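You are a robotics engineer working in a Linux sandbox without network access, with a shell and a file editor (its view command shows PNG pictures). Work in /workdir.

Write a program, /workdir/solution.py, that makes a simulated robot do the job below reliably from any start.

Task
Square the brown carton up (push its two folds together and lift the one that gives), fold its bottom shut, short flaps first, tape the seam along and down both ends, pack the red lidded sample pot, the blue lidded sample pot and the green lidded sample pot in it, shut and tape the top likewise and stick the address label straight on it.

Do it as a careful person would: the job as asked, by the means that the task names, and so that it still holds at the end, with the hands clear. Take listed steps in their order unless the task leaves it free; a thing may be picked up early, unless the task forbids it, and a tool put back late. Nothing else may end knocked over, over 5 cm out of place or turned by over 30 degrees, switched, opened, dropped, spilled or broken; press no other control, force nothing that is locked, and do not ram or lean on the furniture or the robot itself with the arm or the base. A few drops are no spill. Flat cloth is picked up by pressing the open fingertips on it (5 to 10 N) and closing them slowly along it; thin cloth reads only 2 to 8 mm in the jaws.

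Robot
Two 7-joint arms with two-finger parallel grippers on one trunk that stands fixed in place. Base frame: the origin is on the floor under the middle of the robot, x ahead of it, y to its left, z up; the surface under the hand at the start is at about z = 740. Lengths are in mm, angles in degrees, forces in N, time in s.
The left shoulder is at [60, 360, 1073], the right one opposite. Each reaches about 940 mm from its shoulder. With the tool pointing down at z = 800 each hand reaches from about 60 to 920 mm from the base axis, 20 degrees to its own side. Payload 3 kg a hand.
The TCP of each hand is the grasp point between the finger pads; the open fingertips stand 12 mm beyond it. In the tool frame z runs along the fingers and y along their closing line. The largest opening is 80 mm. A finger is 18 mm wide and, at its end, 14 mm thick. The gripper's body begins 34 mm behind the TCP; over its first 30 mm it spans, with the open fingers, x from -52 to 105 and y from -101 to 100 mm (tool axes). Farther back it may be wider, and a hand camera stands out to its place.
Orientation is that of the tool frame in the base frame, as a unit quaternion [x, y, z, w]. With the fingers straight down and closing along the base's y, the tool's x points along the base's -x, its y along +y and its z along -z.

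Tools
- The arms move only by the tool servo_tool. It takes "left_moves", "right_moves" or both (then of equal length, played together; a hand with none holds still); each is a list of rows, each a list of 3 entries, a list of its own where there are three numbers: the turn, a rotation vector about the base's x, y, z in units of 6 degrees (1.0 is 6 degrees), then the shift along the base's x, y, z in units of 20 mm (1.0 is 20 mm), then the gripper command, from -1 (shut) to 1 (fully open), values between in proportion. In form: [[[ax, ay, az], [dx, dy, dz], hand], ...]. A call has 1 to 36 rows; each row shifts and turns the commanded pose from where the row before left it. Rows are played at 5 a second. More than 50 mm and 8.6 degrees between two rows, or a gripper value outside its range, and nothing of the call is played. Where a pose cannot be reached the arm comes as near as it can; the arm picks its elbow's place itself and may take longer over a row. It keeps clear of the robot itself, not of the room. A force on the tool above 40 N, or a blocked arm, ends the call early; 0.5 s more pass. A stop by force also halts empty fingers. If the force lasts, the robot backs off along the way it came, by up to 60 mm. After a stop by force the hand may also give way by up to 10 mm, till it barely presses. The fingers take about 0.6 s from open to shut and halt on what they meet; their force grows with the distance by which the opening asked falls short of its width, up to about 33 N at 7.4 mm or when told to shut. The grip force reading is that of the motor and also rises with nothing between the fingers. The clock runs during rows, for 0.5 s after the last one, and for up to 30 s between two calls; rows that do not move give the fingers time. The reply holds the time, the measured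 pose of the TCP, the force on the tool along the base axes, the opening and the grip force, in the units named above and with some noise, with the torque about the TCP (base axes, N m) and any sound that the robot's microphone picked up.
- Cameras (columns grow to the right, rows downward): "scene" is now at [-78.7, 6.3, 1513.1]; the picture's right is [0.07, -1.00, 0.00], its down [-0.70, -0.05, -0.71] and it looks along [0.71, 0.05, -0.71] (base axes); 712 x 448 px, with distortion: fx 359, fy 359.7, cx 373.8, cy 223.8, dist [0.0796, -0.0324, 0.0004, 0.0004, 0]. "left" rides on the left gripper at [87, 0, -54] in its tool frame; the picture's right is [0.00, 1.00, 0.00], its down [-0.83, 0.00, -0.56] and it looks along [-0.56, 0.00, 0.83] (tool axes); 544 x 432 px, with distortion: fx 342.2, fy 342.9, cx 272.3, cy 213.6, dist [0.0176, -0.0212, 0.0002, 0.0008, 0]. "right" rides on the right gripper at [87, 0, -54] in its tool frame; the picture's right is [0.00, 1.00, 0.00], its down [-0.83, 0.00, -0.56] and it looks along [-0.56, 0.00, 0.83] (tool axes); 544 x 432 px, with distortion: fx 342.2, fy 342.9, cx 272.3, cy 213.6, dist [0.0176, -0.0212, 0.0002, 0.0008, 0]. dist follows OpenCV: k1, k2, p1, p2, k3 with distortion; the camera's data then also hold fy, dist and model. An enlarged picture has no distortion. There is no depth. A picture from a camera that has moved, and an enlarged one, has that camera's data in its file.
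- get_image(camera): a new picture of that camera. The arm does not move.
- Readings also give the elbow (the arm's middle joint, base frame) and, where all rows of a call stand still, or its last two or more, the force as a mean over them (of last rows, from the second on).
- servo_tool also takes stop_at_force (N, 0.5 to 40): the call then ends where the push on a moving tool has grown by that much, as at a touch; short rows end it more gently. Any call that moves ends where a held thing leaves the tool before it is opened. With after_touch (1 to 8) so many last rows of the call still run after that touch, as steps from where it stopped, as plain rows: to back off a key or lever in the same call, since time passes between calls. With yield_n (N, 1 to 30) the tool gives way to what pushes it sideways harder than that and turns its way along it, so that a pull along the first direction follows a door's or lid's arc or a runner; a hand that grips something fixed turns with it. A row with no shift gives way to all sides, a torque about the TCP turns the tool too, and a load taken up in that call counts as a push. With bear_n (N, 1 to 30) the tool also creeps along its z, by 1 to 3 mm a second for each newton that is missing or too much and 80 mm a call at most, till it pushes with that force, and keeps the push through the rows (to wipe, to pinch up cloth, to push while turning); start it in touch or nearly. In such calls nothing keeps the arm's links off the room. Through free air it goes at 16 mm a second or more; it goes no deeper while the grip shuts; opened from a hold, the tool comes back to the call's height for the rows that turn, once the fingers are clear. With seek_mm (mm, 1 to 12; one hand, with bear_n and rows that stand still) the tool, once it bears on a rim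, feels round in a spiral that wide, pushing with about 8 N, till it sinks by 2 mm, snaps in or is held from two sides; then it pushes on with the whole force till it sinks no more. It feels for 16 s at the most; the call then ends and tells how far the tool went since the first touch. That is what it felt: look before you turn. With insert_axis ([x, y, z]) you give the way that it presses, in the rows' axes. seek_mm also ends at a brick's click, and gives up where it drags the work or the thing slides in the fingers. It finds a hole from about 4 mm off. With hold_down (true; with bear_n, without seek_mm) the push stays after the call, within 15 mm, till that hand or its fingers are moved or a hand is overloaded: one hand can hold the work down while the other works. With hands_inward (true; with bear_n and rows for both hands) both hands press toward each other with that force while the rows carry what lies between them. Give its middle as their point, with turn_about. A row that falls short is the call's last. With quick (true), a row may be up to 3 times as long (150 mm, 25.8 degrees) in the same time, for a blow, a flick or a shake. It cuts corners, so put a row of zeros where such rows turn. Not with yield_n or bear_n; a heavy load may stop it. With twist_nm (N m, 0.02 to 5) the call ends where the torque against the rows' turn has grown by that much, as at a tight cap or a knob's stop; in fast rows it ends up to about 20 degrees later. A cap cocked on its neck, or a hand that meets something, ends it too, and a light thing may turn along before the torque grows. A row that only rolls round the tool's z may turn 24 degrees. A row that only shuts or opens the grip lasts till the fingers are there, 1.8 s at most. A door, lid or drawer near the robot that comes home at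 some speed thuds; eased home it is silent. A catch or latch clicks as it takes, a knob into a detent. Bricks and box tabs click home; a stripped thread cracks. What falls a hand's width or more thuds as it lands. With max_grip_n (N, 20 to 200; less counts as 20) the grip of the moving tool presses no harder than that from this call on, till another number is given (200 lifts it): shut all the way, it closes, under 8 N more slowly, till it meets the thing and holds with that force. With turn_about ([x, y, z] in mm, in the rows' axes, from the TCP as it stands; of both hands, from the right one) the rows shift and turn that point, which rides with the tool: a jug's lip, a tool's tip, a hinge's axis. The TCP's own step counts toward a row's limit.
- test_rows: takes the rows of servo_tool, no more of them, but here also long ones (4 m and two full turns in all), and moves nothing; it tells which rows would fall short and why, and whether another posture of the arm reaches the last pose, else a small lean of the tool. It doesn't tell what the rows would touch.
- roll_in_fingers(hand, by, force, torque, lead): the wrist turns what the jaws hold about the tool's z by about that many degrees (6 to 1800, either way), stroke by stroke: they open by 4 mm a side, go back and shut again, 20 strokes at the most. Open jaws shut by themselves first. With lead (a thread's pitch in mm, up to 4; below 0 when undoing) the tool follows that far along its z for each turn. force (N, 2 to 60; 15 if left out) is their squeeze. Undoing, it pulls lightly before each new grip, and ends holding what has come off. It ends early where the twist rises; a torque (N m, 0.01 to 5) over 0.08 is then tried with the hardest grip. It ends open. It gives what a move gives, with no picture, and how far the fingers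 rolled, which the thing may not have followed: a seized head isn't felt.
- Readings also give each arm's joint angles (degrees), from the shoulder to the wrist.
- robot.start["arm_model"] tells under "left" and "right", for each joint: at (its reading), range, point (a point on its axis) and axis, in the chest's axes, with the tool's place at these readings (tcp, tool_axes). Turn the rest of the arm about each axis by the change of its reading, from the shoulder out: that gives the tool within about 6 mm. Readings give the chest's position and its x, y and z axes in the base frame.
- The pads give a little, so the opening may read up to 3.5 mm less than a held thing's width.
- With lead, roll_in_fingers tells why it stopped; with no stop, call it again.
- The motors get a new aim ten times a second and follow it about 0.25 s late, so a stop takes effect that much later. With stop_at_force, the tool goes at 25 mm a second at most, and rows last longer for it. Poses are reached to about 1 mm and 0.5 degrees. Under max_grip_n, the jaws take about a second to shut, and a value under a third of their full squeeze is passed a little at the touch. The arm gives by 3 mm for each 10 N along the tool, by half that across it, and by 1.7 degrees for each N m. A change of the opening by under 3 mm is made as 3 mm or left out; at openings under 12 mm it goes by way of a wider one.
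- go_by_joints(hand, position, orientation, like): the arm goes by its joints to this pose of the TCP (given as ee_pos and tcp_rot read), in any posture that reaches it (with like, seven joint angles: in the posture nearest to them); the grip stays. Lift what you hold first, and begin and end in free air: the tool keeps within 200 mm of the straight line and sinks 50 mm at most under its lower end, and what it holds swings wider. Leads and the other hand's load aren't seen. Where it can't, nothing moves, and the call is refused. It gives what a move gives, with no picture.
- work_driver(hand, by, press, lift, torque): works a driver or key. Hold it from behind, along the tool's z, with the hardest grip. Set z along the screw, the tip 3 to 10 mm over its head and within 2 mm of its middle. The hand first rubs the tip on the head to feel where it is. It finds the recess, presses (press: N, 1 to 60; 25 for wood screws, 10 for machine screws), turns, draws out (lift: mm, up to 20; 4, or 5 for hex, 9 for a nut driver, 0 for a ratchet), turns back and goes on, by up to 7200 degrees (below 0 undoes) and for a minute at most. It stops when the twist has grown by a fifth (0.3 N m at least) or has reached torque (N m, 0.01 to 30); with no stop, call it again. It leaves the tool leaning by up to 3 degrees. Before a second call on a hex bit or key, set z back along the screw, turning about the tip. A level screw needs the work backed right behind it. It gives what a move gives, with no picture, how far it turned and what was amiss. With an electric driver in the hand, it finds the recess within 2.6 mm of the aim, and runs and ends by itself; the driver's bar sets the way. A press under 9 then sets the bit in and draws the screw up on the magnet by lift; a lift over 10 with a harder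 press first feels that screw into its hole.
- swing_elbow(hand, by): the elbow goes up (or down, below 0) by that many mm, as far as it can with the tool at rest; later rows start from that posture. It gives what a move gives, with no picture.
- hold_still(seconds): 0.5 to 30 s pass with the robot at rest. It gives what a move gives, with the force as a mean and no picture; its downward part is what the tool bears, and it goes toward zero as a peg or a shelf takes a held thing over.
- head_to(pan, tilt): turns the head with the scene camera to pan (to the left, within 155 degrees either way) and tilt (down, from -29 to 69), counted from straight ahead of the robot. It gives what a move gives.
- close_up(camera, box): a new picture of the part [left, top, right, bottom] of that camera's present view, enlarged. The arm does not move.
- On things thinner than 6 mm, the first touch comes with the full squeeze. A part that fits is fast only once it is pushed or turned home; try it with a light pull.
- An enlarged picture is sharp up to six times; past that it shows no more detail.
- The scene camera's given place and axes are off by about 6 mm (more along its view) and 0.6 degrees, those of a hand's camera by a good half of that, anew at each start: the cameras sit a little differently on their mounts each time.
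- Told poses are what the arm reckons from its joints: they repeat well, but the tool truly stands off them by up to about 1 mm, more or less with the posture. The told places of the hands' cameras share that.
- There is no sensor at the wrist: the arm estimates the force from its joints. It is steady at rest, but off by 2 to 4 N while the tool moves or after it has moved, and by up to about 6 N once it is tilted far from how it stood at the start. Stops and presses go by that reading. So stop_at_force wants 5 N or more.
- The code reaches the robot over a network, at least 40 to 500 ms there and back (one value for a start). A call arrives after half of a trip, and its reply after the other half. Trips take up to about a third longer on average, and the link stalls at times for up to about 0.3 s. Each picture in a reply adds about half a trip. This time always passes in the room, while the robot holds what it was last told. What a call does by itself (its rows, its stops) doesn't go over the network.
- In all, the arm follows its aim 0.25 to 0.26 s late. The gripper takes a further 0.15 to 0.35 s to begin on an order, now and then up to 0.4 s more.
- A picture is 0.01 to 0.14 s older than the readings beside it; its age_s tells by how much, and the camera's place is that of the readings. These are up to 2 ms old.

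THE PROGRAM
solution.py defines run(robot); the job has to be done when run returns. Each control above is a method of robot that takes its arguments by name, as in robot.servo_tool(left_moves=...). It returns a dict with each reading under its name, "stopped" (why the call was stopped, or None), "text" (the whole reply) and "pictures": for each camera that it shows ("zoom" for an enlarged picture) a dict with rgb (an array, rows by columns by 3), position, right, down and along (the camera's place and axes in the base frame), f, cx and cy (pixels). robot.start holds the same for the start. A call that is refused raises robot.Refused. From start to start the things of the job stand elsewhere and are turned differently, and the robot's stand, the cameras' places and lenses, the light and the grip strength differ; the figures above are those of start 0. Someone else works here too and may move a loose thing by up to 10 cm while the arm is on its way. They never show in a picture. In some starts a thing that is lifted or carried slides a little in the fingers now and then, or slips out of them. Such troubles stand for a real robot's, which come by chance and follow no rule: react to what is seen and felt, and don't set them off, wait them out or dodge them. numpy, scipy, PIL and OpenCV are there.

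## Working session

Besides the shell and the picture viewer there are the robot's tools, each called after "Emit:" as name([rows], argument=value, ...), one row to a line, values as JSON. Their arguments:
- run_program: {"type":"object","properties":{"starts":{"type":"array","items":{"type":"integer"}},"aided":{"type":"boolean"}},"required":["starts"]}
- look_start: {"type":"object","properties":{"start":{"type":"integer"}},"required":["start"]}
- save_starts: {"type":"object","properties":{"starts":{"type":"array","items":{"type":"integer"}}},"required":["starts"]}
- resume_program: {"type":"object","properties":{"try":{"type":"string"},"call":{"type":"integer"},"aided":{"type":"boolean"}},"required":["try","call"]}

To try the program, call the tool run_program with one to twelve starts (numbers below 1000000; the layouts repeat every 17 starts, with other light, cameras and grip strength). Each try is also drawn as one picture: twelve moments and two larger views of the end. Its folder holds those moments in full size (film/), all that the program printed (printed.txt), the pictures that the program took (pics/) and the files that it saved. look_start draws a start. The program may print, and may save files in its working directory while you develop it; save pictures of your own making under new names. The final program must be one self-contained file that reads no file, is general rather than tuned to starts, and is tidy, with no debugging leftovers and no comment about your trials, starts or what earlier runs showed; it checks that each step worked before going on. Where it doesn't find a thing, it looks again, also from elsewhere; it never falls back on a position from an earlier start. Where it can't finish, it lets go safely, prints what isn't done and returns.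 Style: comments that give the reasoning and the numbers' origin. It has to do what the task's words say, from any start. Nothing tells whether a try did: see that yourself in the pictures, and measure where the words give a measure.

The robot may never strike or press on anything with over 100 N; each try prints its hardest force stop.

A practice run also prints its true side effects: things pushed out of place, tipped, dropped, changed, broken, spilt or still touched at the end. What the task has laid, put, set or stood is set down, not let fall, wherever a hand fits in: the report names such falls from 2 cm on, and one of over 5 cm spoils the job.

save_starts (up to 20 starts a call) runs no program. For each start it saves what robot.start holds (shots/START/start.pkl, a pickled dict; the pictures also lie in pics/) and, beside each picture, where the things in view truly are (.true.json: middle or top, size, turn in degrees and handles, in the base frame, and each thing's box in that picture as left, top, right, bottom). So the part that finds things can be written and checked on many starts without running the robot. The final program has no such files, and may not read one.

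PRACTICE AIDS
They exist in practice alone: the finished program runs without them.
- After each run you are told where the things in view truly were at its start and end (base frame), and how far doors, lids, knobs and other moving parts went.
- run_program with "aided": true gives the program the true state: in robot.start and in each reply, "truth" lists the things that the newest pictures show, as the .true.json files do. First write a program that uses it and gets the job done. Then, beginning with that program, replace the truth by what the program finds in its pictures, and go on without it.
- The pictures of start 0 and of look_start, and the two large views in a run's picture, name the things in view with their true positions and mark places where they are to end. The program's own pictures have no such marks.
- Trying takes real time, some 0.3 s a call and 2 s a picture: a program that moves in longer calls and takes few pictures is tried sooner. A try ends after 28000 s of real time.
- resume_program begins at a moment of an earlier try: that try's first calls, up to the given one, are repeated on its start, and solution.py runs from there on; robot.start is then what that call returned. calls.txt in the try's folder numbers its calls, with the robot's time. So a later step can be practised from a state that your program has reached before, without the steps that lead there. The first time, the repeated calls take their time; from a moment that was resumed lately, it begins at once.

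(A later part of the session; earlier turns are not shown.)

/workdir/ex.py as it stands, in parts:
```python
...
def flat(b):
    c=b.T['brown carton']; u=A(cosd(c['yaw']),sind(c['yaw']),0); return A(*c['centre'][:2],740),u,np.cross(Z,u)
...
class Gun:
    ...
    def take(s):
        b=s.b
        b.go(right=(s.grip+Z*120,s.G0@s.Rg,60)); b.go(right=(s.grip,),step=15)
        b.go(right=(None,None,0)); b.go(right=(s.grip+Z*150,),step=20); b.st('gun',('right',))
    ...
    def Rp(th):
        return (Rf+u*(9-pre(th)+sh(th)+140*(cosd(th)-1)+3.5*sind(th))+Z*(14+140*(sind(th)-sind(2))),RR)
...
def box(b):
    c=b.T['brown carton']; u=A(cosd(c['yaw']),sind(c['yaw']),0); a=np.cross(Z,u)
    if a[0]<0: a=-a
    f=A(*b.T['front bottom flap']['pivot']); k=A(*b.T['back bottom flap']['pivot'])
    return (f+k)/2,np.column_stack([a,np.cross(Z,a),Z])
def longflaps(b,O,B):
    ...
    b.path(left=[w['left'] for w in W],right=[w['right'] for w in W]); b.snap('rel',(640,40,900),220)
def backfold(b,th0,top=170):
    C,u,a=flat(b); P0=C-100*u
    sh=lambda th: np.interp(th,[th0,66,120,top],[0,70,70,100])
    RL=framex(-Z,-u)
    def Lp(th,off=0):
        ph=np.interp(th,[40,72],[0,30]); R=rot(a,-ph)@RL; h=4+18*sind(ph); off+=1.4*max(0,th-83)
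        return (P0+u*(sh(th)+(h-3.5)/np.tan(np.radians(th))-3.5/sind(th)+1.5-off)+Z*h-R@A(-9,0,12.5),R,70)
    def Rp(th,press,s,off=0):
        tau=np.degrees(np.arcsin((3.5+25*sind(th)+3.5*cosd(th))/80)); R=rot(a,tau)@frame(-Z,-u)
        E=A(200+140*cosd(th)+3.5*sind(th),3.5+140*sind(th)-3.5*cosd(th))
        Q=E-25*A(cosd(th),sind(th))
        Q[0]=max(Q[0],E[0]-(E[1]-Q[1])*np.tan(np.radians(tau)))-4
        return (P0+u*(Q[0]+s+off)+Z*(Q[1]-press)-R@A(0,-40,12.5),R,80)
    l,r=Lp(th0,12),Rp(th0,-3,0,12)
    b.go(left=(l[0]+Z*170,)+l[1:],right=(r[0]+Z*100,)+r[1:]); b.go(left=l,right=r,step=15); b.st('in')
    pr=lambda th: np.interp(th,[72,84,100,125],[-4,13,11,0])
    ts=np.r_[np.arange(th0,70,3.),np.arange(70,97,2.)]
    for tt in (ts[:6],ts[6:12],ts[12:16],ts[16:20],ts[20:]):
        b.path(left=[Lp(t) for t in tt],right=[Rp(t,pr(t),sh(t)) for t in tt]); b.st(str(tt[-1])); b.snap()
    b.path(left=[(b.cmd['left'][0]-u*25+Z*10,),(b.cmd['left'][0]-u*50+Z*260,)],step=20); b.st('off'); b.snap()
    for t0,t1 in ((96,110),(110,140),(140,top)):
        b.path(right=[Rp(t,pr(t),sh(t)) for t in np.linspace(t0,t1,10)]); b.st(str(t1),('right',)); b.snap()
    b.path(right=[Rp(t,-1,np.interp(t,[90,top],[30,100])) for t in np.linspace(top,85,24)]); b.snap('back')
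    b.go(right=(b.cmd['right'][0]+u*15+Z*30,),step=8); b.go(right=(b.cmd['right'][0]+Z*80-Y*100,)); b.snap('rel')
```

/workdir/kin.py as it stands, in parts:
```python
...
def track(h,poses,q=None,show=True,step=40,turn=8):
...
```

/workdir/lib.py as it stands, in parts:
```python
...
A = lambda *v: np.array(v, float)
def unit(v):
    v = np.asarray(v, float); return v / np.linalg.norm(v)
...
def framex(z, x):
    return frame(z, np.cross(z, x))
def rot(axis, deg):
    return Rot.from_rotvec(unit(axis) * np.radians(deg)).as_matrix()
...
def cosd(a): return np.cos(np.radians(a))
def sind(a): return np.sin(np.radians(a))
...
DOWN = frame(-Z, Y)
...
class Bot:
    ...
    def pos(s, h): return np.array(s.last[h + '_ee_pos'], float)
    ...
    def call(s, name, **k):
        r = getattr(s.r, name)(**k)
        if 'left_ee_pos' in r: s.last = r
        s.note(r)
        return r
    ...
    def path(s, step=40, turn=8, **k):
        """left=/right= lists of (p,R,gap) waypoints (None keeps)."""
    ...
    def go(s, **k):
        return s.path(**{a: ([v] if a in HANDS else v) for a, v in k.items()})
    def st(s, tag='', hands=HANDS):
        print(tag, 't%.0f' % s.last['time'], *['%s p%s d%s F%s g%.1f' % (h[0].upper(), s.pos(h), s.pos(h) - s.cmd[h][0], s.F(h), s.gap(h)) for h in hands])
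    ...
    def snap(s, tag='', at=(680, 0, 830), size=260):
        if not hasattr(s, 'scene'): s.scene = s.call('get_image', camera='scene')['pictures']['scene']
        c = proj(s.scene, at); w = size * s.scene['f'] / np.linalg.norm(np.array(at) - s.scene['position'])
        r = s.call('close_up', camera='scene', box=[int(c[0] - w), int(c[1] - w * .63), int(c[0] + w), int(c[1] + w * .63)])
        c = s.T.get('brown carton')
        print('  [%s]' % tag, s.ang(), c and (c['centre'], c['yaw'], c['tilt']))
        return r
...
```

```bash
cd /workdir; cat > /tmp/k.py <<'E'
exec(open('/workdir/kin.py').read())
for g in (45,55):
  for h,s in (('right',1),):
    R0=rot(X,g*s)@framex(-Z,Y*s)
    track(h,[([600,-250*s,1050],framex(-Z,Y*s)),([620,-150*s,950],rot(Y,-45)@R0),([620,-110*s,835],rot(Y,-45)@R0),([620,-110*s,920],R0),([640,-110*s,866],rot(Y,45)@R0),([640,-110*s,820],rot(Y,45)@R0)])
E
python3 /tmp/k.py
python3 - <<'E'
s=open('/workdir/ex.py').read()
s=s.replace("def backfold(b,th0,top=170)","def backfold(b,th0,top=136)")
s=s.replace("[th0,66,120,top],[0,70,70,100]","[th0,66,120,top],[0,70,70,70]")
s=s.replace("    for tt in (ts[:6],ts[6:12],ts[12:16],ts[16:20],ts[20:]):","    for tt in (ts,):")
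s=s.replace("[72,84,100,125],[-4,13,11,0]","[72,84,100,125],[-4,13,11,2]")
s=s.replace("((96,110),(110,140),(140,top))","((96,top),)").replace("np.linspace(t0,t1,10)]); b.st(str(t1),('right',))","np.linspace(t0,t1,18)]); b.st(str(t1),('right',))")
s=s.replace("[Rp(t,-1,np.interp(t,[90,top],[30,100])) for t in np.linspace(top,85,24)]","[Rp(t,0,70) for t in np.linspace(top,90,14)]")
s+='''
def tumble(b,P0,yaw0,P1,yaw1,gap=50,g=50,lift=915):
    """P0,P1: middle of the line through the two contact points"""
    def pose(P,yaw,ph,out):
        B=rot(Z,yaw)@rot(Y,ph); d={}
        for h,s in (('left',-1),('right',1)):
            R=B@rot(X,g*s)@framex(-Z,Y*s)
            d[h]=(P-B@Y*s*(103.5+out)-R@A(9,0,12.5),R,gap)
        return d
    def run(L,**k): return b.path(left=[w['left'] for w in L],right=[w['right'] for w in L],**k)
    w=pose(P0+Z*170,yaw0,-45,50)
    b.path(left=[([600,260,1050],framex(-Z,unit(-X-Y*1.5))),w['left']],right=[([600,-260,1050],framex(-Z,unit(-X+Y*1.5))),w['right']])
    run([pose(P0+Z*60,yaw0,-45,20),pose(P0,yaw0,-45,12)],step=20); run([pose(P0,yaw0,-45,-4)],step=4); b.st('sq'); b.snap()
    L=[]
    for s in np.linspace(0,1,25)[1:]:
        P=P0+(P1-P0)*s; P[2]=np.interp(s,[0,.15,.4,.7,1],[P0[2],P0[2]+50,lift,lift,P1[2]+25])
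        L.append(pose(P,yaw0+(yaw1-yaw0)*s,np.interp(s,[.08,.92],[-45,45]),-4))
    run(L); b.st('up'); b.snap('up',(640,0,880))
    run([pose(P1,yaw1,45,-4)],step=5); b.st('down')
    run([pose(P1,yaw1,45,15)],step=5); run([pose(P1+Z*60,yaw1,45,25),pose(P1+Z*190,yaw1,0,70)]); b.snap('stands',(640,0,880))
'''
open('/workdir/ex.py','w').write(s)
E
cat > solution.py <<'E'
exec(open('/workdir/ex.py').read())
def run(robot):
    b = Bot(robot); b.snap()
    backfold(b,36)
    C,u,a=flat(b)
    tumble(b,C+Z*93.5,b.T['brown carton']['yaw']+90,A(650,20,866),0)
E
```

```text
r [ 600. -250. 1050.] [ 13.   2.  -1. 120.   0.  59. 101.] err 0.0 margin 18(j7) elbow [ 150. -341. 1386.]
r [ 620. -150.  950.] [ 15.  12.   1. 130. 113.  36. -14.] err 0.0 margin 44(j4) elbow [ 201. -321. 1365.]
r [ 620. -110.  835.] [ 18.  29.   2. 123. 128.  39. -30.] err 0.0 margin 36(j5) elbow [ 274. -289. 1310.]
r [ 620. -110.  920.] [ 17.  21.  -2. 118.  66.  49.  57.] err 0.0 margin 56(j4) elbow [ 244. -305. 1337.]
r [ 640. -110.  866.] [ 18.  48. -12.  85.  58.  91.  93.] err 0.0 margin 26(j7) elbow [ 340. -287. 1225.]
r [ 640. -110.  820.] [ 20.  54. -15.  83.  61.  91.  90.] err 0.0 margin 29(j7) elbow [ 350. -276. 1197.]
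r [ 600. -250. 1050.] [ 13.   2.  -1. 120.   0.  59. 101.] err 0.0 margin 18(j7) elbow [ 150. -341. 1386.]
r [ 620. -150.  950.] [ 11.  14.   1. 130. 107.  49. -13.] err 0.0 margin 44(j4) elbow [ 214. -329. 1360.]
r [ 620. -110.  835.] [ 15.  31.   1. 123. 118.  51. -26.] err 0.0 margin 46(j5) elbow [ 285. -300. 1302.]
r [ 620. -110.  920.] [ 14.  23.  -1. 117.  75.  56.  48.] err 0.0 margin 57(j4) elbow [ 254. -313. 1331.]
r [ 640. -110.  866.] [13. 46. -7. 91. 64. 87. 90.] err 0.0 margin 29(j7) elbow [ 339. -306. 1234.]
r [ 640. -110.  820.] [15. 52. -9. 88. 66. 87. 87.] err 0.0 margin 32(j7) elbow [ 352. -297. 1206.]
```

Emit:
resume_program(try="015_start2", call=19, aided=true)

```text
start 2: the program ran to its end; ended at 80 s after 25 calls; force stops 0; side effects: none; picture: runs/026_start2/film.png
truly, at the start (base frame, mm): brown carton middle [674.0, 77.0, 742.0], turned -83.0 degrees; red lidded sample pot middle [582.0, -216.0, 770.0], turned -93.0 degrees; brown carton inside top [624.0, 71.0, 813.0], turned -83.0 degrees; blue lidded sample pot middle [662.0, -220.0, 770.0], turned -93.0 degrees; green lidded sample pot middle [741.0, -224.0, 770.0], turned -93.0 degrees; address label middle [712.0, 337.0, 823.0], turned -101.0 degrees; red tape gun middle [694.0, -347.0, 777.0], turned -3.0 degrees; sample board middle [703.0, -308.0, 744.0], turned -93.0 degrees; brown carton left bottom flap middle [583.0, 97.0, 748.0], turned to 0.0 degrees (shut 90.0, open 0.0); label feeder middle [745.0, 331.0, 785.0], turned -101.0 degrees; brown carton left wall middle [670.0, 107.0, 748.0], turned to 2.0 degrees (shut 90.0, open 0.0); brown carton front bottom flap middle [583.0, 66.0, 742.0], turned to 0.0 degrees (shut 90.0, open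 0.0); brown carton right bottom flap middle [607.0, -102.0, 744.0], turned to -0.0 degrees (shut 90.0, open 0.0); brown carton back bottom flap middle [600.0, -73.0, 751.0], turned to 0.0 degrees (shut 90.0, open 0.0); label board middle [729.0, 334.0, 744.0], turned -101.0 degrees; brown carton right wall middle [694.0, -92.0, 744.0], turned to 2.0 degrees (shut 90.0, open 0.0)
truly, at the end (base frame, mm): brown carton middle [557.0, 20.0, 866.0], turned -90.0 degrees; red lidded sample pot middle [582.0, -216.0, 770.0], turned -93.0 degrees; brown carton inside top [629.0, 20.0, 916.0], turned -90.0 degrees; blue lidded sample pot middle [662.0, -220.0, 770.0], turned -93.0 degrees; green lidded sample pot middle [741.0, -224.0, 770.0], turned -93.0 degrees; address label middle [712.0, 337.0, 823.0], turned -101.0 degrees; brown carton left bottom flap middle [628.0, 121.0, 954.0], turned to 0.0 degrees (shut 90.0, open 0.0); brown carton right bottom flap middle [629.0, -83.0, 954.0], turned to -0.0 degrees (shut 90.0, open 0.0); brown carton left wall middle [628.0, 121.0, 866.0], turned to 88.9 degrees (shut 90.0, open 0.0); brown carton right wall middle [629.0, -83.0, 866.0], turned to 88.9 degrees (shut 90.0, open 0.0); brown carton back bottom flap middle [701.0, 18.0, 958.0], turned to -0.0 degrees (shut 90.0, open 0.0); brown carton front bottom flap middle [557.0, 20.0, 958.0], turned to 0.2 degrees (shut 90.0, open 0.0); brown carton back wall middle [700.0, 18.0, 866.0], turned to 91.1 degrees (shut 90.0, open 0.0); brown carton left top flap middle [628.0, 121.0, 779.0], turned to 0.0 degrees (shut 90.0, open 0.0); brown carton right top flap middle [629.0, -83.0, 779.0], turned to -0.0 degrees (shut 90.0, open 0.0); label feeder middle [745.0, 331.0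, 785.0], turned -101.0 degrees
truly, parts that move: brown carton left bottom flap turns from 90 (shut) to 0 (open) degrees: 0 at the start, 0 to 0 on the way, 0 at the end; brown carton left wall turns from 90 (shut) to 0 (open) degrees: 2 at the start, 2 to 135 on the way, 88.9 at the end; brown carton front bottom flap turns from 90 (shut) to 0 (open) degrees: 0 at the start, 0 to 0.2 on the way, 0.2 at the end; brown carton right bottom flap turns from 90 (shut) to 0 (open) degrees: -0 at the start, -0 to -0 on the way, -0 at the end; brown carton back bottom flap turns from 90 (shut) to 0 (open) degrees: 0 at the start, 0 to 0 on the way, -0 at the end; brown carton right wall turns from 90 (shut) to 0 (open) degrees: 2 at the start, 2 to 135 on the way, 88.9 at the end; brown carton left top flap turns from 90 (shut) to 0 (open) degrees: 0 at the start, 0 to 0 on the way, 0 at the end; brown carton back wall turns from 90 (shut) to 0 (open) degrees: 143.7 at the start, 45 to 143.7 on the way, 91.1 at the end
  [] bbf=-0 bw=143.7 fbf=0.1 ftf=0.1 lbf=0 ltf=0 lw=36.3 rbf=-0 ([616.0, 50.0, 742.0], -89.0, 0)
in t38 L p[613.5 175.1 756.6] d[-0.3  0.4  0.1] F[-0.8  1.6  0.1] g70.1 R p[ 618.1 -134.3  834.5] d[-1.1 -0.3  0.7] F[-1.9 -0.6 -0.7] g79.7
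96.0 t44 L p[614.5 117.4 759.6] d[-0.4  2.1  0.3] F[-2.7  8.1 -0.2] g70.1 R p[619.6 -78.8 882.7] d[ 1.4 -4.5 10.3] F[-3.5 -9.8 16.6] g80.3
  [] bbf=-0 btf=-0 bw=92.3 fbf=0.1 ftf=0.1 lbf=0 ltf=0 lw=87.7 rbf=-0 rw=87.7 ([618.0, -4.0, 742.0], -89.0, 0)
off t48 L p[ 613.   164.5 1019.4] d[-1.  -0.7  0.1] F[-2.3  3.1  0.8] g70.1 R p[619.6 -76.3 882.9] d[ 1.4 -2.  10.5] F[-0.3 -3.6 15.3] g80.0
  [] bbf=-0 btf=-0 bw=91 fbf=0.1 ftf=0.1 lbf=0 ltf=0 lw=89 rbf=-0 rw=89 ([618.0, -4.0, 742.0], -89.0, 0)
136 t52 R p[615.5  -0.2 848.4] d[-1.4 -0.6  3.2] F[-2.3 -1.5  4. ] g79.7
  [] bbf=-0 btf=-0 bw=45 fbf=0.1 ftf=0.1 lbf=0 lw=135 rbf=-0 rtf=-0 rw=135 ([617.0, -15.0, 742.0], -88.0, 0)
  [back] bbf=-0 btf=-0 bw=91.3 fbf=0.1 ftf=0.1 lbf=0 ltf=0 lw=88.7 rbf=-0 rw=88.7 ([617.0, -14.0, 742.0], -88.0, 0)
  [rel] bbf=-0 btf=-0 bw=101.5 lbf=0 ltf=0 lw=78.5 rbf=-0 rtf=-0 rw=78.5 ([617.0, -14.0, 742.0], -88.0, 0)
sq t69 L p[612.3 103.8 834.2] d[ 0.1  3.  -0.1] F[-2.2  7.4  1.2] g50.2 R p[ 619.4 -133.2  835.2] d[-0.8 -4.4  0.9] F[ 0.9 -3.1 -0.2] g50.2
  [] bbf=-0 btf=-0 bw=90.9 fbf=0.2 lbf=0 ltf=0 lw=89.2 rbf=-0 rtf=-0 rw=89.2 ([617.0, -13.0, 742.0], -88.0, 0)
up t74 L p[651.1 137.3 891.1] d[ 0.3  2.4 -0.7] F[-2.4  8.5 -0.1] g49.9 R p[650.9 -99.5 891.9] d[ 0.1 -4.6  0.1] F[-2.4 -4.2 -3.1] g49.9
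  [up] bbf=-0 btf=-0 bw=90.1 fbf=0.2 lbf=0 ltf=0 lw=89.9 rbf=-0 rtf=-0 rw=89.9 ([557.0, 19.0, 890.0], -90.0, 90)
down t76 L p[651.1 137.3 867.2] d[0.3 2.4 0.4] F[-3.8  9.   2.1] g49.9 R p[651.2 -99.6 868.1] d[ 0.4 -4.7  1.3] F[-2.7 -4.   0.3] g49.9
  [stands] bbf=-0 bw=91.1 fbf=0.2 lbf=0 ltf=0 lw=88.9 rbf=-0 rtf=-0 rw=88.9 ([557.0, 20.0, 866.0], -90.0, 90)
```

```bash
cd /workdir; cat >> ex.py <<'E'
def shortflaps(b,O,B):
    def P(y,z): return dict(left=(O+B@A(-8,101.75-y,z-4+12.5),B@DOWN,80),right=(O+B@A(-8,-101.75+y,z-4+12.5),B@DOWN,80))
    def run(L,**k): return b.path(left=[w['left'] for w in L],right=[w['right'] for w in L],**k)
    w=P(-100,130); b.go(left=(w['left'][0],framex(-Z,unit(-X-Y))),right=(w['right'][0],framex(-Z,unit(-X+Y))))
    run([P(-90,110),P(-75,45)]); run([P(41*sind(p)-55,41*cosd(p)+1) for p in range(0,91,8)]); b.st('90'); b.snap('',O,220)
    run([P(-14,-22),P(-24,-41),P(-38,-42)],step=5); b.st('deep'); b.snap('',O,220)
    run([P(-24,-41),P(-14,-22),P(-16,10),P(-25,95)],step=12); b.snap('rel',O,220)
E
cat > solution.py <<'E'
exec(open('/workdir/ex.py').read())
def run(robot):
    b = Bot(robot); b.snap('',(640,0,880))
    S=lambda t='':(b.st(t),b.snap(t,(630,20,900),220))
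    O,B=box(b); print(O)
    shortflaps(b,O,B)
    O,B=box(b); print(O)
    b.go(left=(b.pos('left')+A(0,30,30),),right=(b.pos('right')+A(0,-30,30),))
    longflaps(b,O,B)
    b.go(right=([600,-300,1050],DOWN))
    O,B=box(b); print(O)
    RL=B@rot(X,-30)@framex(-Z,Y)
    H=lambda z,g:(O+B@A(0,70,z+6)-RL@A(0,0,12.5),RL,g)
    b.go(left=H(90,60)); b.go(left=H(20,60),step=8); b.go(left=H(-7,50),step=4); S('hold'); print(b.last['left_joint angles'])
    b.call('get_image',camera='right')
    g=Gun(b); g.take(); print('GRIP',g.grip,g.G0[:,0])
E
grep -c . runs/026_start2/calls.txt
```

```text
44
```

Emit:
resume_program(try="026_start2", call=43, aided=true)

```text
start 2: the program crashed; ended at 120 s after 28 calls; force stops 0; side effects: wc carton back bottom is still touched; wc carton front bottom is still touched; picture: runs/027_start2/film.png
truly, at the start (base frame, mm): brown carton middle [674.0, 77.0, 742.0], turned -83.0 degrees; red lidded sample pot middle [582.0, -216.0, 770.0], turned -93.0 degrees; brown carton inside top [624.0, 71.0, 813.0], turned -83.0 degrees; blue lidded sample pot middle [662.0, -220.0, 770.0], turned -93.0 degrees; green lidded sample pot middle [741.0, -224.0, 770.0], turned -93.0 degrees; address label middle [712.0, 337.0, 823.0], turned -101.0 degrees; red tape gun middle [694.0, -347.0, 777.0], turned -3.0 degrees; sample board middle [703.0, -308.0, 744.0], turned -93.0 degrees; brown carton left bottom flap middle [583.0, 97.0, 748.0], turned to 0.0 degrees (shut 90.0, open 0.0); label feeder middle [745.0, 331.0, 785.0], turned -101.0 degrees; brown carton left wall middle [670.0, 107.0, 748.0], turned to 2.0 degrees (shut 90.0, open 0.0); brown carton front bottom flap middle [583.0, 66.0, 742.0],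 turned to 0.0 degrees (shut 90.0, open 0.0); brown carton right bottom flap middle [607.0, -102.0, 744.0], turned to -0.0 degrees (shut 90.0, open 0.0); brown carton back bottom flap middle [600.0, -73.0, 751.0], turned to 0.0 degrees (shut 90.0, open 0.0); label board middle [729.0, 334.0, 744.0], turned -101.0 degrees; brown carton right wall middle [694.0, -92.0, 744.0], turned to 2.0 degrees (shut 90.0, open 0.0)
truly, at the end (base frame, mm): brown carton middle [557.0, 27.0, 866.0], turned -94.0 degrees; red lidded sample pot middle [582.0, -216.0, 770.0], turned -93.0 degrees; brown carton inside top [629.0, 22.0, 916.0], turned -94.0 degrees; blue lidded sample pot middle [662.0, -220.0, 770.0], turned -93.0 degrees; green lidded sample pot middle [741.0, -224.0, 770.0], turned -93.0 degrees; address label middle [712.0, 337.0, 823.0], turned -101.0 degrees; brown carton left bottom flap middle [632.0, 86.0, 917.0], turned to 91.1 degrees (shut 90.0, open 0.0); brown carton left wall middle [636.0, 121.0, 866.0], turned to 88.1 degrees (shut 90.0, open 0.0); brown carton front bottom flap middle [593.0, 24.0, 922.0], turned to 90.4 degrees (shut 90.0, open 0.0); brown carton back bottom flap middle [665.0, 15.0, 922.0], turned to 90.2 degrees (shut 90.0, open 0.0); brown carton back wall middle [700.0, 12.0, 866.0], turned to 91.9 degrees (shut 90.0, open 0.0); brown carton right bottom flap middle [625.0, -46.0, 918.0], turned to 91.1 degrees (shut 90.0, open 0.0); brown carton left top flap middle [636.0, 121.0, 779.0], turned to 0.0 degrees (shut 90.0, open 0.0); brown carton right wall middle [621.0, -82.0, 866.0], turned to 88.1 degrees (shut 90.0, open 0.0); brown carton front top flap middle [558.0, 27.0, 775.0], turned to 0.9 degrees (shut 90.0, open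 0.0); brown carton back top flap middle [699.0, 12.0, 775.0], turned to 1.2 degrees (shut 90.0, open 0.0)
truly, parts that move: brown carton left bottom flap turns from 90 (shut) to 0 (open) degrees: 0 at the start, 0 to 172 on the way, 91.1 at the end; brown carton left wall turns from 90 (shut) to 0 (open) degrees: 2 at the start, 2 to 135 on the way, 88.1 at the end; brown carton front bottom flap turns from 90 (shut) to 0 (open) degrees: 0 at the start, 0 to 90.4 on the way, 90.4 at the end; brown carton right bottom flap turns from 90 (shut) to 0 (open) degrees: -0 at the start, -0 to 172 on the way, 91.1 at the end; brown carton back bottom flap turns from 90 (shut) to 0 (open) degrees: 0 at the start, 0 to 90.2 on the way, 90.2 at the end; brown carton right wall turns from 90 (shut) to 0 (open) degrees: 2 at the start, 2 to 92.6 on the way, 88.1 at the end; brown carton left top flap turns from 90 (shut) to 0 (open) degrees: 0 at the start, 0 to 0 on the way, 0 at the end; brown carton back wall turns from 90 (shut) to 0 (open) degrees: 143.7 at the start, 45 to 143.7 on the way, 91.9 at the end
([557.0, 20.0, 866.0], -90.0, 90)
[629.  19. 922.]
90 t88 L p[621.3 132.2 936.2] d[ 0.3 -2.6  3.3] F[-1.9 -0.9  4.7] g80.0 R p[621.  -94.6 935.3] d[0.  2.2 2.4] F[0.8 2.3 3.9] g80.0
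  [] bbf=-0 btf=0.4 bw=91.1 fbf=0.2 ftf=0.5 lbf=84.7 ltf=0 lw=88.9 rbf=84 rtf=-0 rw=88.9 ([557.0, 20.0, 866.0], -90.0, 90)
deep t91 L p[620.8 153.6 889.3] d[-0.2 -5.2  0.8] F[ 0.6 -7.2  0.7] g80.0 R p[ 619.4 -115.8  888.6] d[-1.6  5.   0.1] F[ 0.2 10.4 -0.9] g80.0
  [] bbf=-0 btf=0.3 bw=91 fbf=0.2 ftf=0.7 lbf=172 ltf=0 lw=89 rbf=172 rtf=-0 rw=89 ([556.0, 19.0, 867.0], -89.0, 90)
  [rel] bbf=-0 btf=0.4 bw=91.9 fbf=0.2 ftf=0.7 lbf=91.3 ltf=0 lw=88.1 rbf=91.2 rtf=-0 rw=88.1 ([557.0, 19.0, 866.0], -88.0, 90)
[628.5  19.  922. ]
pre t103 L p[525.6  49.1 991.3] d[ 1.  -0.5  2. ] F[-1.9  1.7  1.2] g0.0 R p[730.9 -11.5 989.2] d[-1.5  0.1 -0.1] F[-1.2  2.1 -1. ] g0.0
a30 t105 L p[565.9  50.6 986.9] d[ 0.1 -0.5  3.7] F[-6.2  2.4  7.5] g0.0 R p[690.9 -14.2 986.5] d[-0.3 -1.1  3.3] F[5.  2.4 2.4] g0.0
  [] bbf=20.7 btf=-0 bw=87.4 fbf=22.7 ftf=1.2 lbf=91.2 ltf=0 lw=92.6 rbf=91.2 rtf=-0 rw=92.6 ([556.0, 23.0, 866.0], -96.0, 90)
a60 t107 L p[586.9  51.3 970.5] d[ 1.4 -0.5  5.7] F[-1.8 -0.5  8.2] g0.0 R p[670.  -13.2 969.4] d[-1.5  0.6  4.6] F[-0.2  1.7  5.4] g0.0
  [] bbf=51.3 btf=0.3 bw=88.3 fbf=51.8 ftf=1 lbf=91.2 ltf=0 lw=91.7 rbf=91.2 rtf=-0 rw=91.7 ([556.0, 24.0, 866.0], -96.0, 90)
a90 t109 L p[596.8  52.2 944.3] d[3.5 0.2 5.2] F[2.2 0.  5.6] g0.0 R p[661.6 -13.5 942.1] d[-2.1  0.5  3. ] F[-5.6  3.1  5.3] g0.0
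  [] bbf=84.8 btf=0.7 bw=89.4 fbf=82.5 ftf=0.5 lbf=91.2 lw=90.6 rbf=91.2 rtf=-0 rw=90.6 ([557.0, 25.0, 866.0], -95.0, 90)
  [rel] bbf=41.4 btf=0.6 bw=91.1 fbf=40.2 ftf=0.6 lbf=91.2 ltf=0 lw=88.9 rbf=91.1 rtf=-0 rw=88.9 ([557.0, 26.0, 866.0], -94.0, 90)
[628.5  19.  922. ]
hold t120 L p[636.   94.8 938.6] d[ 2.2 -0.3  6.8] F[-3.   1.  11.7] g48.6 R p[ 598.  -300.2 1050.4] d[-2.  -0.2  0.4] F[-0.4 -1.   0.1] g0.0
  [hold] bbf=90.2 btf=1.2 bw=91.9 fbf=90.4 ftf=0.9 lbf=91.1 ltf=0 lw=88.1 rbf=91.1 rw=88.1 ([557.0, 27.0, 866.0], -94.0, 90)
[-15.4, 26.2, 37.7, 114.3, 21.1, 38.4, -91.6]
Traceback (most recent call last):
  File "solution.py", line 16, in run
    g=Gun(b); g.take(); print('GRIP',g.grip,g.G0[:,0])
  File "<string>", line 26, in __init__
KeyError: 'red tape gun'
```

```bash
cd /workdir; grep -c . runs/027_start2/calls.txt; cat >> ex.py <<'E'
GUN2=dict(yaw=-3,handles=[[599,-359,777]])
def taperun(b,g,O,B,segs,step=6):
    """segs: list of (y,z,psi) in carton frame, z from the top face"""
    W=[]
    for y,z,psi in segs:
        W.append(g.pose(O+B@A(0,y,z+1.75),psi,B@Y,Z))
    return b.path(right=W,step=step,turn=4)
E
cat > solution.py <<'E'
exec(open('/workdir/ex.py').read())
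def run(robot):
    b = Bot(robot); b.g['left']=50; b.T['red tape gun']=GUN2
    b.cmd['left']=(b.pos('left')-Z*7,b.R('left'))
    g=Gun(b); g.take()
    O=A(628.5,19.5,922); B=rot(Z,-4)
    def S(t=''):
        b.st(t); b.snap(t,(630,20,900),220); b.call('get_image',camera='right')
    b.go(right=g.pose(O+B@A(0,-200,120),-60,B@Y,Z)); print(b.last['right_joint angles'])
    taperun(b,g,O,B,[(-135,-60,-60)],20); S('pre')
    taperun(b,g,O,B,[(-111,-60,-60)],3); S('touch')
    taperun(b,g,O,B,[(-111,-5,-60)]); S('up')
    taperun(b,g,O,B,[(-109,3,-45),(-103,7,-25),(-90,7,0),(-20,7,10)]); S('top')
E
```

```text
71
```

Emit:
resume_program(try="027_start2", call=70, aided=true)

```text
start 2: the program ran to its end; ended at 146 s after 20 calls; force stops 0; side effects: wc carton back bottom is still touched; wc carton front bottom is still touched; picture: runs/028_start2/film.png
truly, at the start (base frame, mm): brown carton middle [674.0, 77.0, 742.0], turned -83.0 degrees; red lidded sample pot middle [582.0, -216.0, 770.0], turned -93.0 degrees; brown carton inside top [624.0, 71.0, 813.0], turned -83.0 degrees; blue lidded sample pot middle [662.0, -220.0, 770.0], turned -93.0 degrees; green lidded sample pot middle [741.0, -224.0, 770.0], turned -93.0 degrees; address label middle [712.0, 337.0, 823.0], turned -101.0 degrees; red tape gun middle [694.0, -347.0, 777.0], turned -3.0 degrees; sample board middle [703.0, -308.0, 744.0], turned -93.0 degrees; brown carton left bottom flap middle [583.0, 97.0, 748.0], turned to 0.0 degrees (shut 90.0, open 0.0); label feeder middle [745.0, 331.0, 785.0], turned -101.0 degrees; brown carton left wall middle [670.0, 107.0, 748.0], turned to 2.0 degrees (shut 90.0, open 0.0); brown carton front bottom flap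 middle [583.0, 66.0, 742.0], turned to 0.0 degrees (shut 90.0, open 0.0); brown carton right bottom flap middle [607.0, -102.0, 744.0], turned to -0.0 degrees (shut 90.0, open 0.0); brown carton back bottom flap middle [600.0, -73.0, 751.0], turned to 0.0 degrees (shut 90.0, open 0.0); label board middle [729.0, 334.0, 744.0], turned -101.0 degrees; brown carton right wall middle [694.0, -92.0, 744.0], turned to 2.0 degrees (shut 90.0, open 0.0)
truly, at the end (base frame, mm): brown carton middle [558.0, 27.0, 866.0], turned -94.0 degrees; red lidded sample pot middle [582.0, -216.0, 770.0], turned -93.0 degrees; brown carton inside top [629.0, 22.0, 916.0], turned -94.0 degrees; blue lidded sample pot middle [662.0, -220.0, 770.0], turned -93.0 degrees; green lidded sample pot middle [740.0, -225.0, 770.0], turned -93.0 degrees; address label middle [712.0, 337.0, 823.0], turned -101.0 degrees; brown carton left bottom flap middle [633.0, 85.0, 918.0], turned to 91.1 degrees (shut 90.0, open 0.0); brown carton left wall middle [637.0, 121.0, 866.0], turned to 88.1 degrees (shut 90.0, open 0.0); brown carton front bottom flap middle [593.0, 24.0, 924.0], turned to 87.3 degrees (shut 90.0, open 0.0); brown carton back bottom flap middle [665.0, 14.0, 924.0], turned to 86.8 degrees (shut 90.0, open 0.0); brown carton back wall middle [701.0, 12.0, 866.0], turned to 91.9 degrees (shut 90.0, open 0.0); brown carton right bottom flap middle [626.0, -47.0, 918.0], turned to 91.1 degrees (shut 90.0, open 0.0); brown carton left top flap middle [637.0, 121.0, 779.0], turned to 0.0 degrees (shut 90.0, open 0.0); brown carton right wall middle [622.0, -82.0, 866.0], turned to 88.1 degrees (shut 90.0, open 0.0); brown carton back top flap middle [700.0, 12.0, 775.0], turned to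 1.7 degrees (shut 90.0, open 0.0); brown carton front top flap middle [558.0, 27.0, 775.0], turned to 0.4 degrees (shut 90.0, open 0.0)
truly, parts that move: brown carton left bottom flap turns from 90 (shut) to 0 (open) degrees: 0 at the start, 0 to 172 on the way, 91.1 at the end; brown carton left wall turns from 90 (shut) to 0 (open) degrees: 2 at the start, 2 to 92.6 on the way, 88.1 at the end; brown carton front bottom flap turns from 90 (shut) to 0 (open) degrees: 0 at the start, 0 to 90.4 on the way, 87.3 at the end; brown carton right bottom flap turns from 90 (shut) to 0 (open) degrees: -0 at the start, -0 to 172 on the way, 91.1 at the end; brown carton back bottom flap turns from 90 (shut) to 0 (open) degrees: 0 at the start, 0 to 90.4 on the way, 86.8 at the end; brown carton right wall turns from 90 (shut) to 0 (open) degrees: 2 at the start, 2 to 92.6 on the way, 88.1 at the end; brown carton back wall turns from 90 (shut) to 0 (open) degrees: 91.1 at the start, 87.4 to 91.9 on the way, 91.9 at the end; brown carton left top flap turns from 90 (shut) to 0 (open) degrees: 0 at the start, 0 to 0 on the way, 0 at the end
   STOP in row 4 (right hand): the held thing left the tool; the commanded 
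gun t128 R p[ 643.4 -360.2  847.9] d[0. 0. 0.] F[ 0.3 -0.4  0. ] g0.0
[77.7, -72.5, -81.7, 142.9, -164.0, 31.1, -23.8]
   SHORT right 145.5 0.7 [80.8, -98.7, -90.3, 146.1, -163.6, 40.3, -50.0] [': row 3 (row 3: joint 2, 5 at its end (1 is at the shoulder); short by 12.0 mm and 1.0 degrees)']
pre t134 L p[636.7  94.3 941. ] d[ 0.9 -0.4  9.7] F[-2.1  1.1  7.1] g49.6 R p[ 607.  -346.  1066.5] d[0. 0. 0.] F[1.8 3.  0.8] g0.0
  [pre] bbf=86.8 btf=1.7 bw=91.9 fbf=87.2 ftf=0.4 lbf=91.1 ltf=0 lw=88.1 rbf=91.1 rw=88.1 ([558.0, 27.0, 866.0], -94.0, 90)
   SHORT right 141.4 1.8 [81.6, -98.4, -91.5, 146.0, -164.2, 40.6, -49.6] ['n: row 4 (row 4: joint 2, 5 at its end (1 is at the shoulder); short by 5.0 mm and 1.0 degrees)']
touch t137 L p[636.7  94.3 941. ] d[ 0.9 -0.4  9.7] F[-2.1  0.6  7.2] g49.6 R p[ 607.8 -338.3 1054.8] d[0. 0. 0.] F[1.5 2.4 1.5] g0.0
  [touch] bbf=86.8 btf=1.7 bw=91.9 fbf=87.2 ftf=0.4 lbf=91.1 ltf=0 lw=88.1 rbf=91.1 rw=88.1 ([558.0, 27.0, 866.0], -94.0, 90)
   SHORT right 92.1 2.4 [82.0, -98.7, -91.9, 145.8, -163.8, 40.5, -50.3] ['n: row 2 (row 2: joint 2, 5 at its end (1 is at the shoulder); short by 7.0 mm and 1.0 degrees)']
up t138 L p[636.8  94.3 941. ] d[ 1.  -0.4  9.7] F[-2.   0.9  7.2] g49.6 R p[ 608.2 -335.6 1051.5] d[0. 0. 0.] F[0.4 2.4 0.9] g0.0
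  [up] bbf=86.8 btf=1.7 bw=91.9 fbf=87.2 ftf=0.4 lbf=91.1 ltf=0 lw=88.1 rbf=91.1 rw=88.1 ([558.0, 27.0, 866.0], -94.0, 90)
   SHORT right 169.2 41.9 [111.4, -69.4, -83.3, 142.4, -150.6, 66.9, -49.8] []
top t146 L p[636.5  94.2 940.9] d[ 0.7 -0.5  9.6] F[-2.   0.3  7.2] g49.6 R p[ 619.6 -161.1 1071.9] d[0. 0. 0.] F[0.3 2.7 1. ] g0.0
  [top] bbf=86.8 btf=1.7 bw=91.9 fbf=87.3 ftf=0.4 lbf=91.1 ltf=0 lw=88.1 rbf=91.1 rw=88.1 ([558.0, 27.0, 866.0], -94.0, 90)
```

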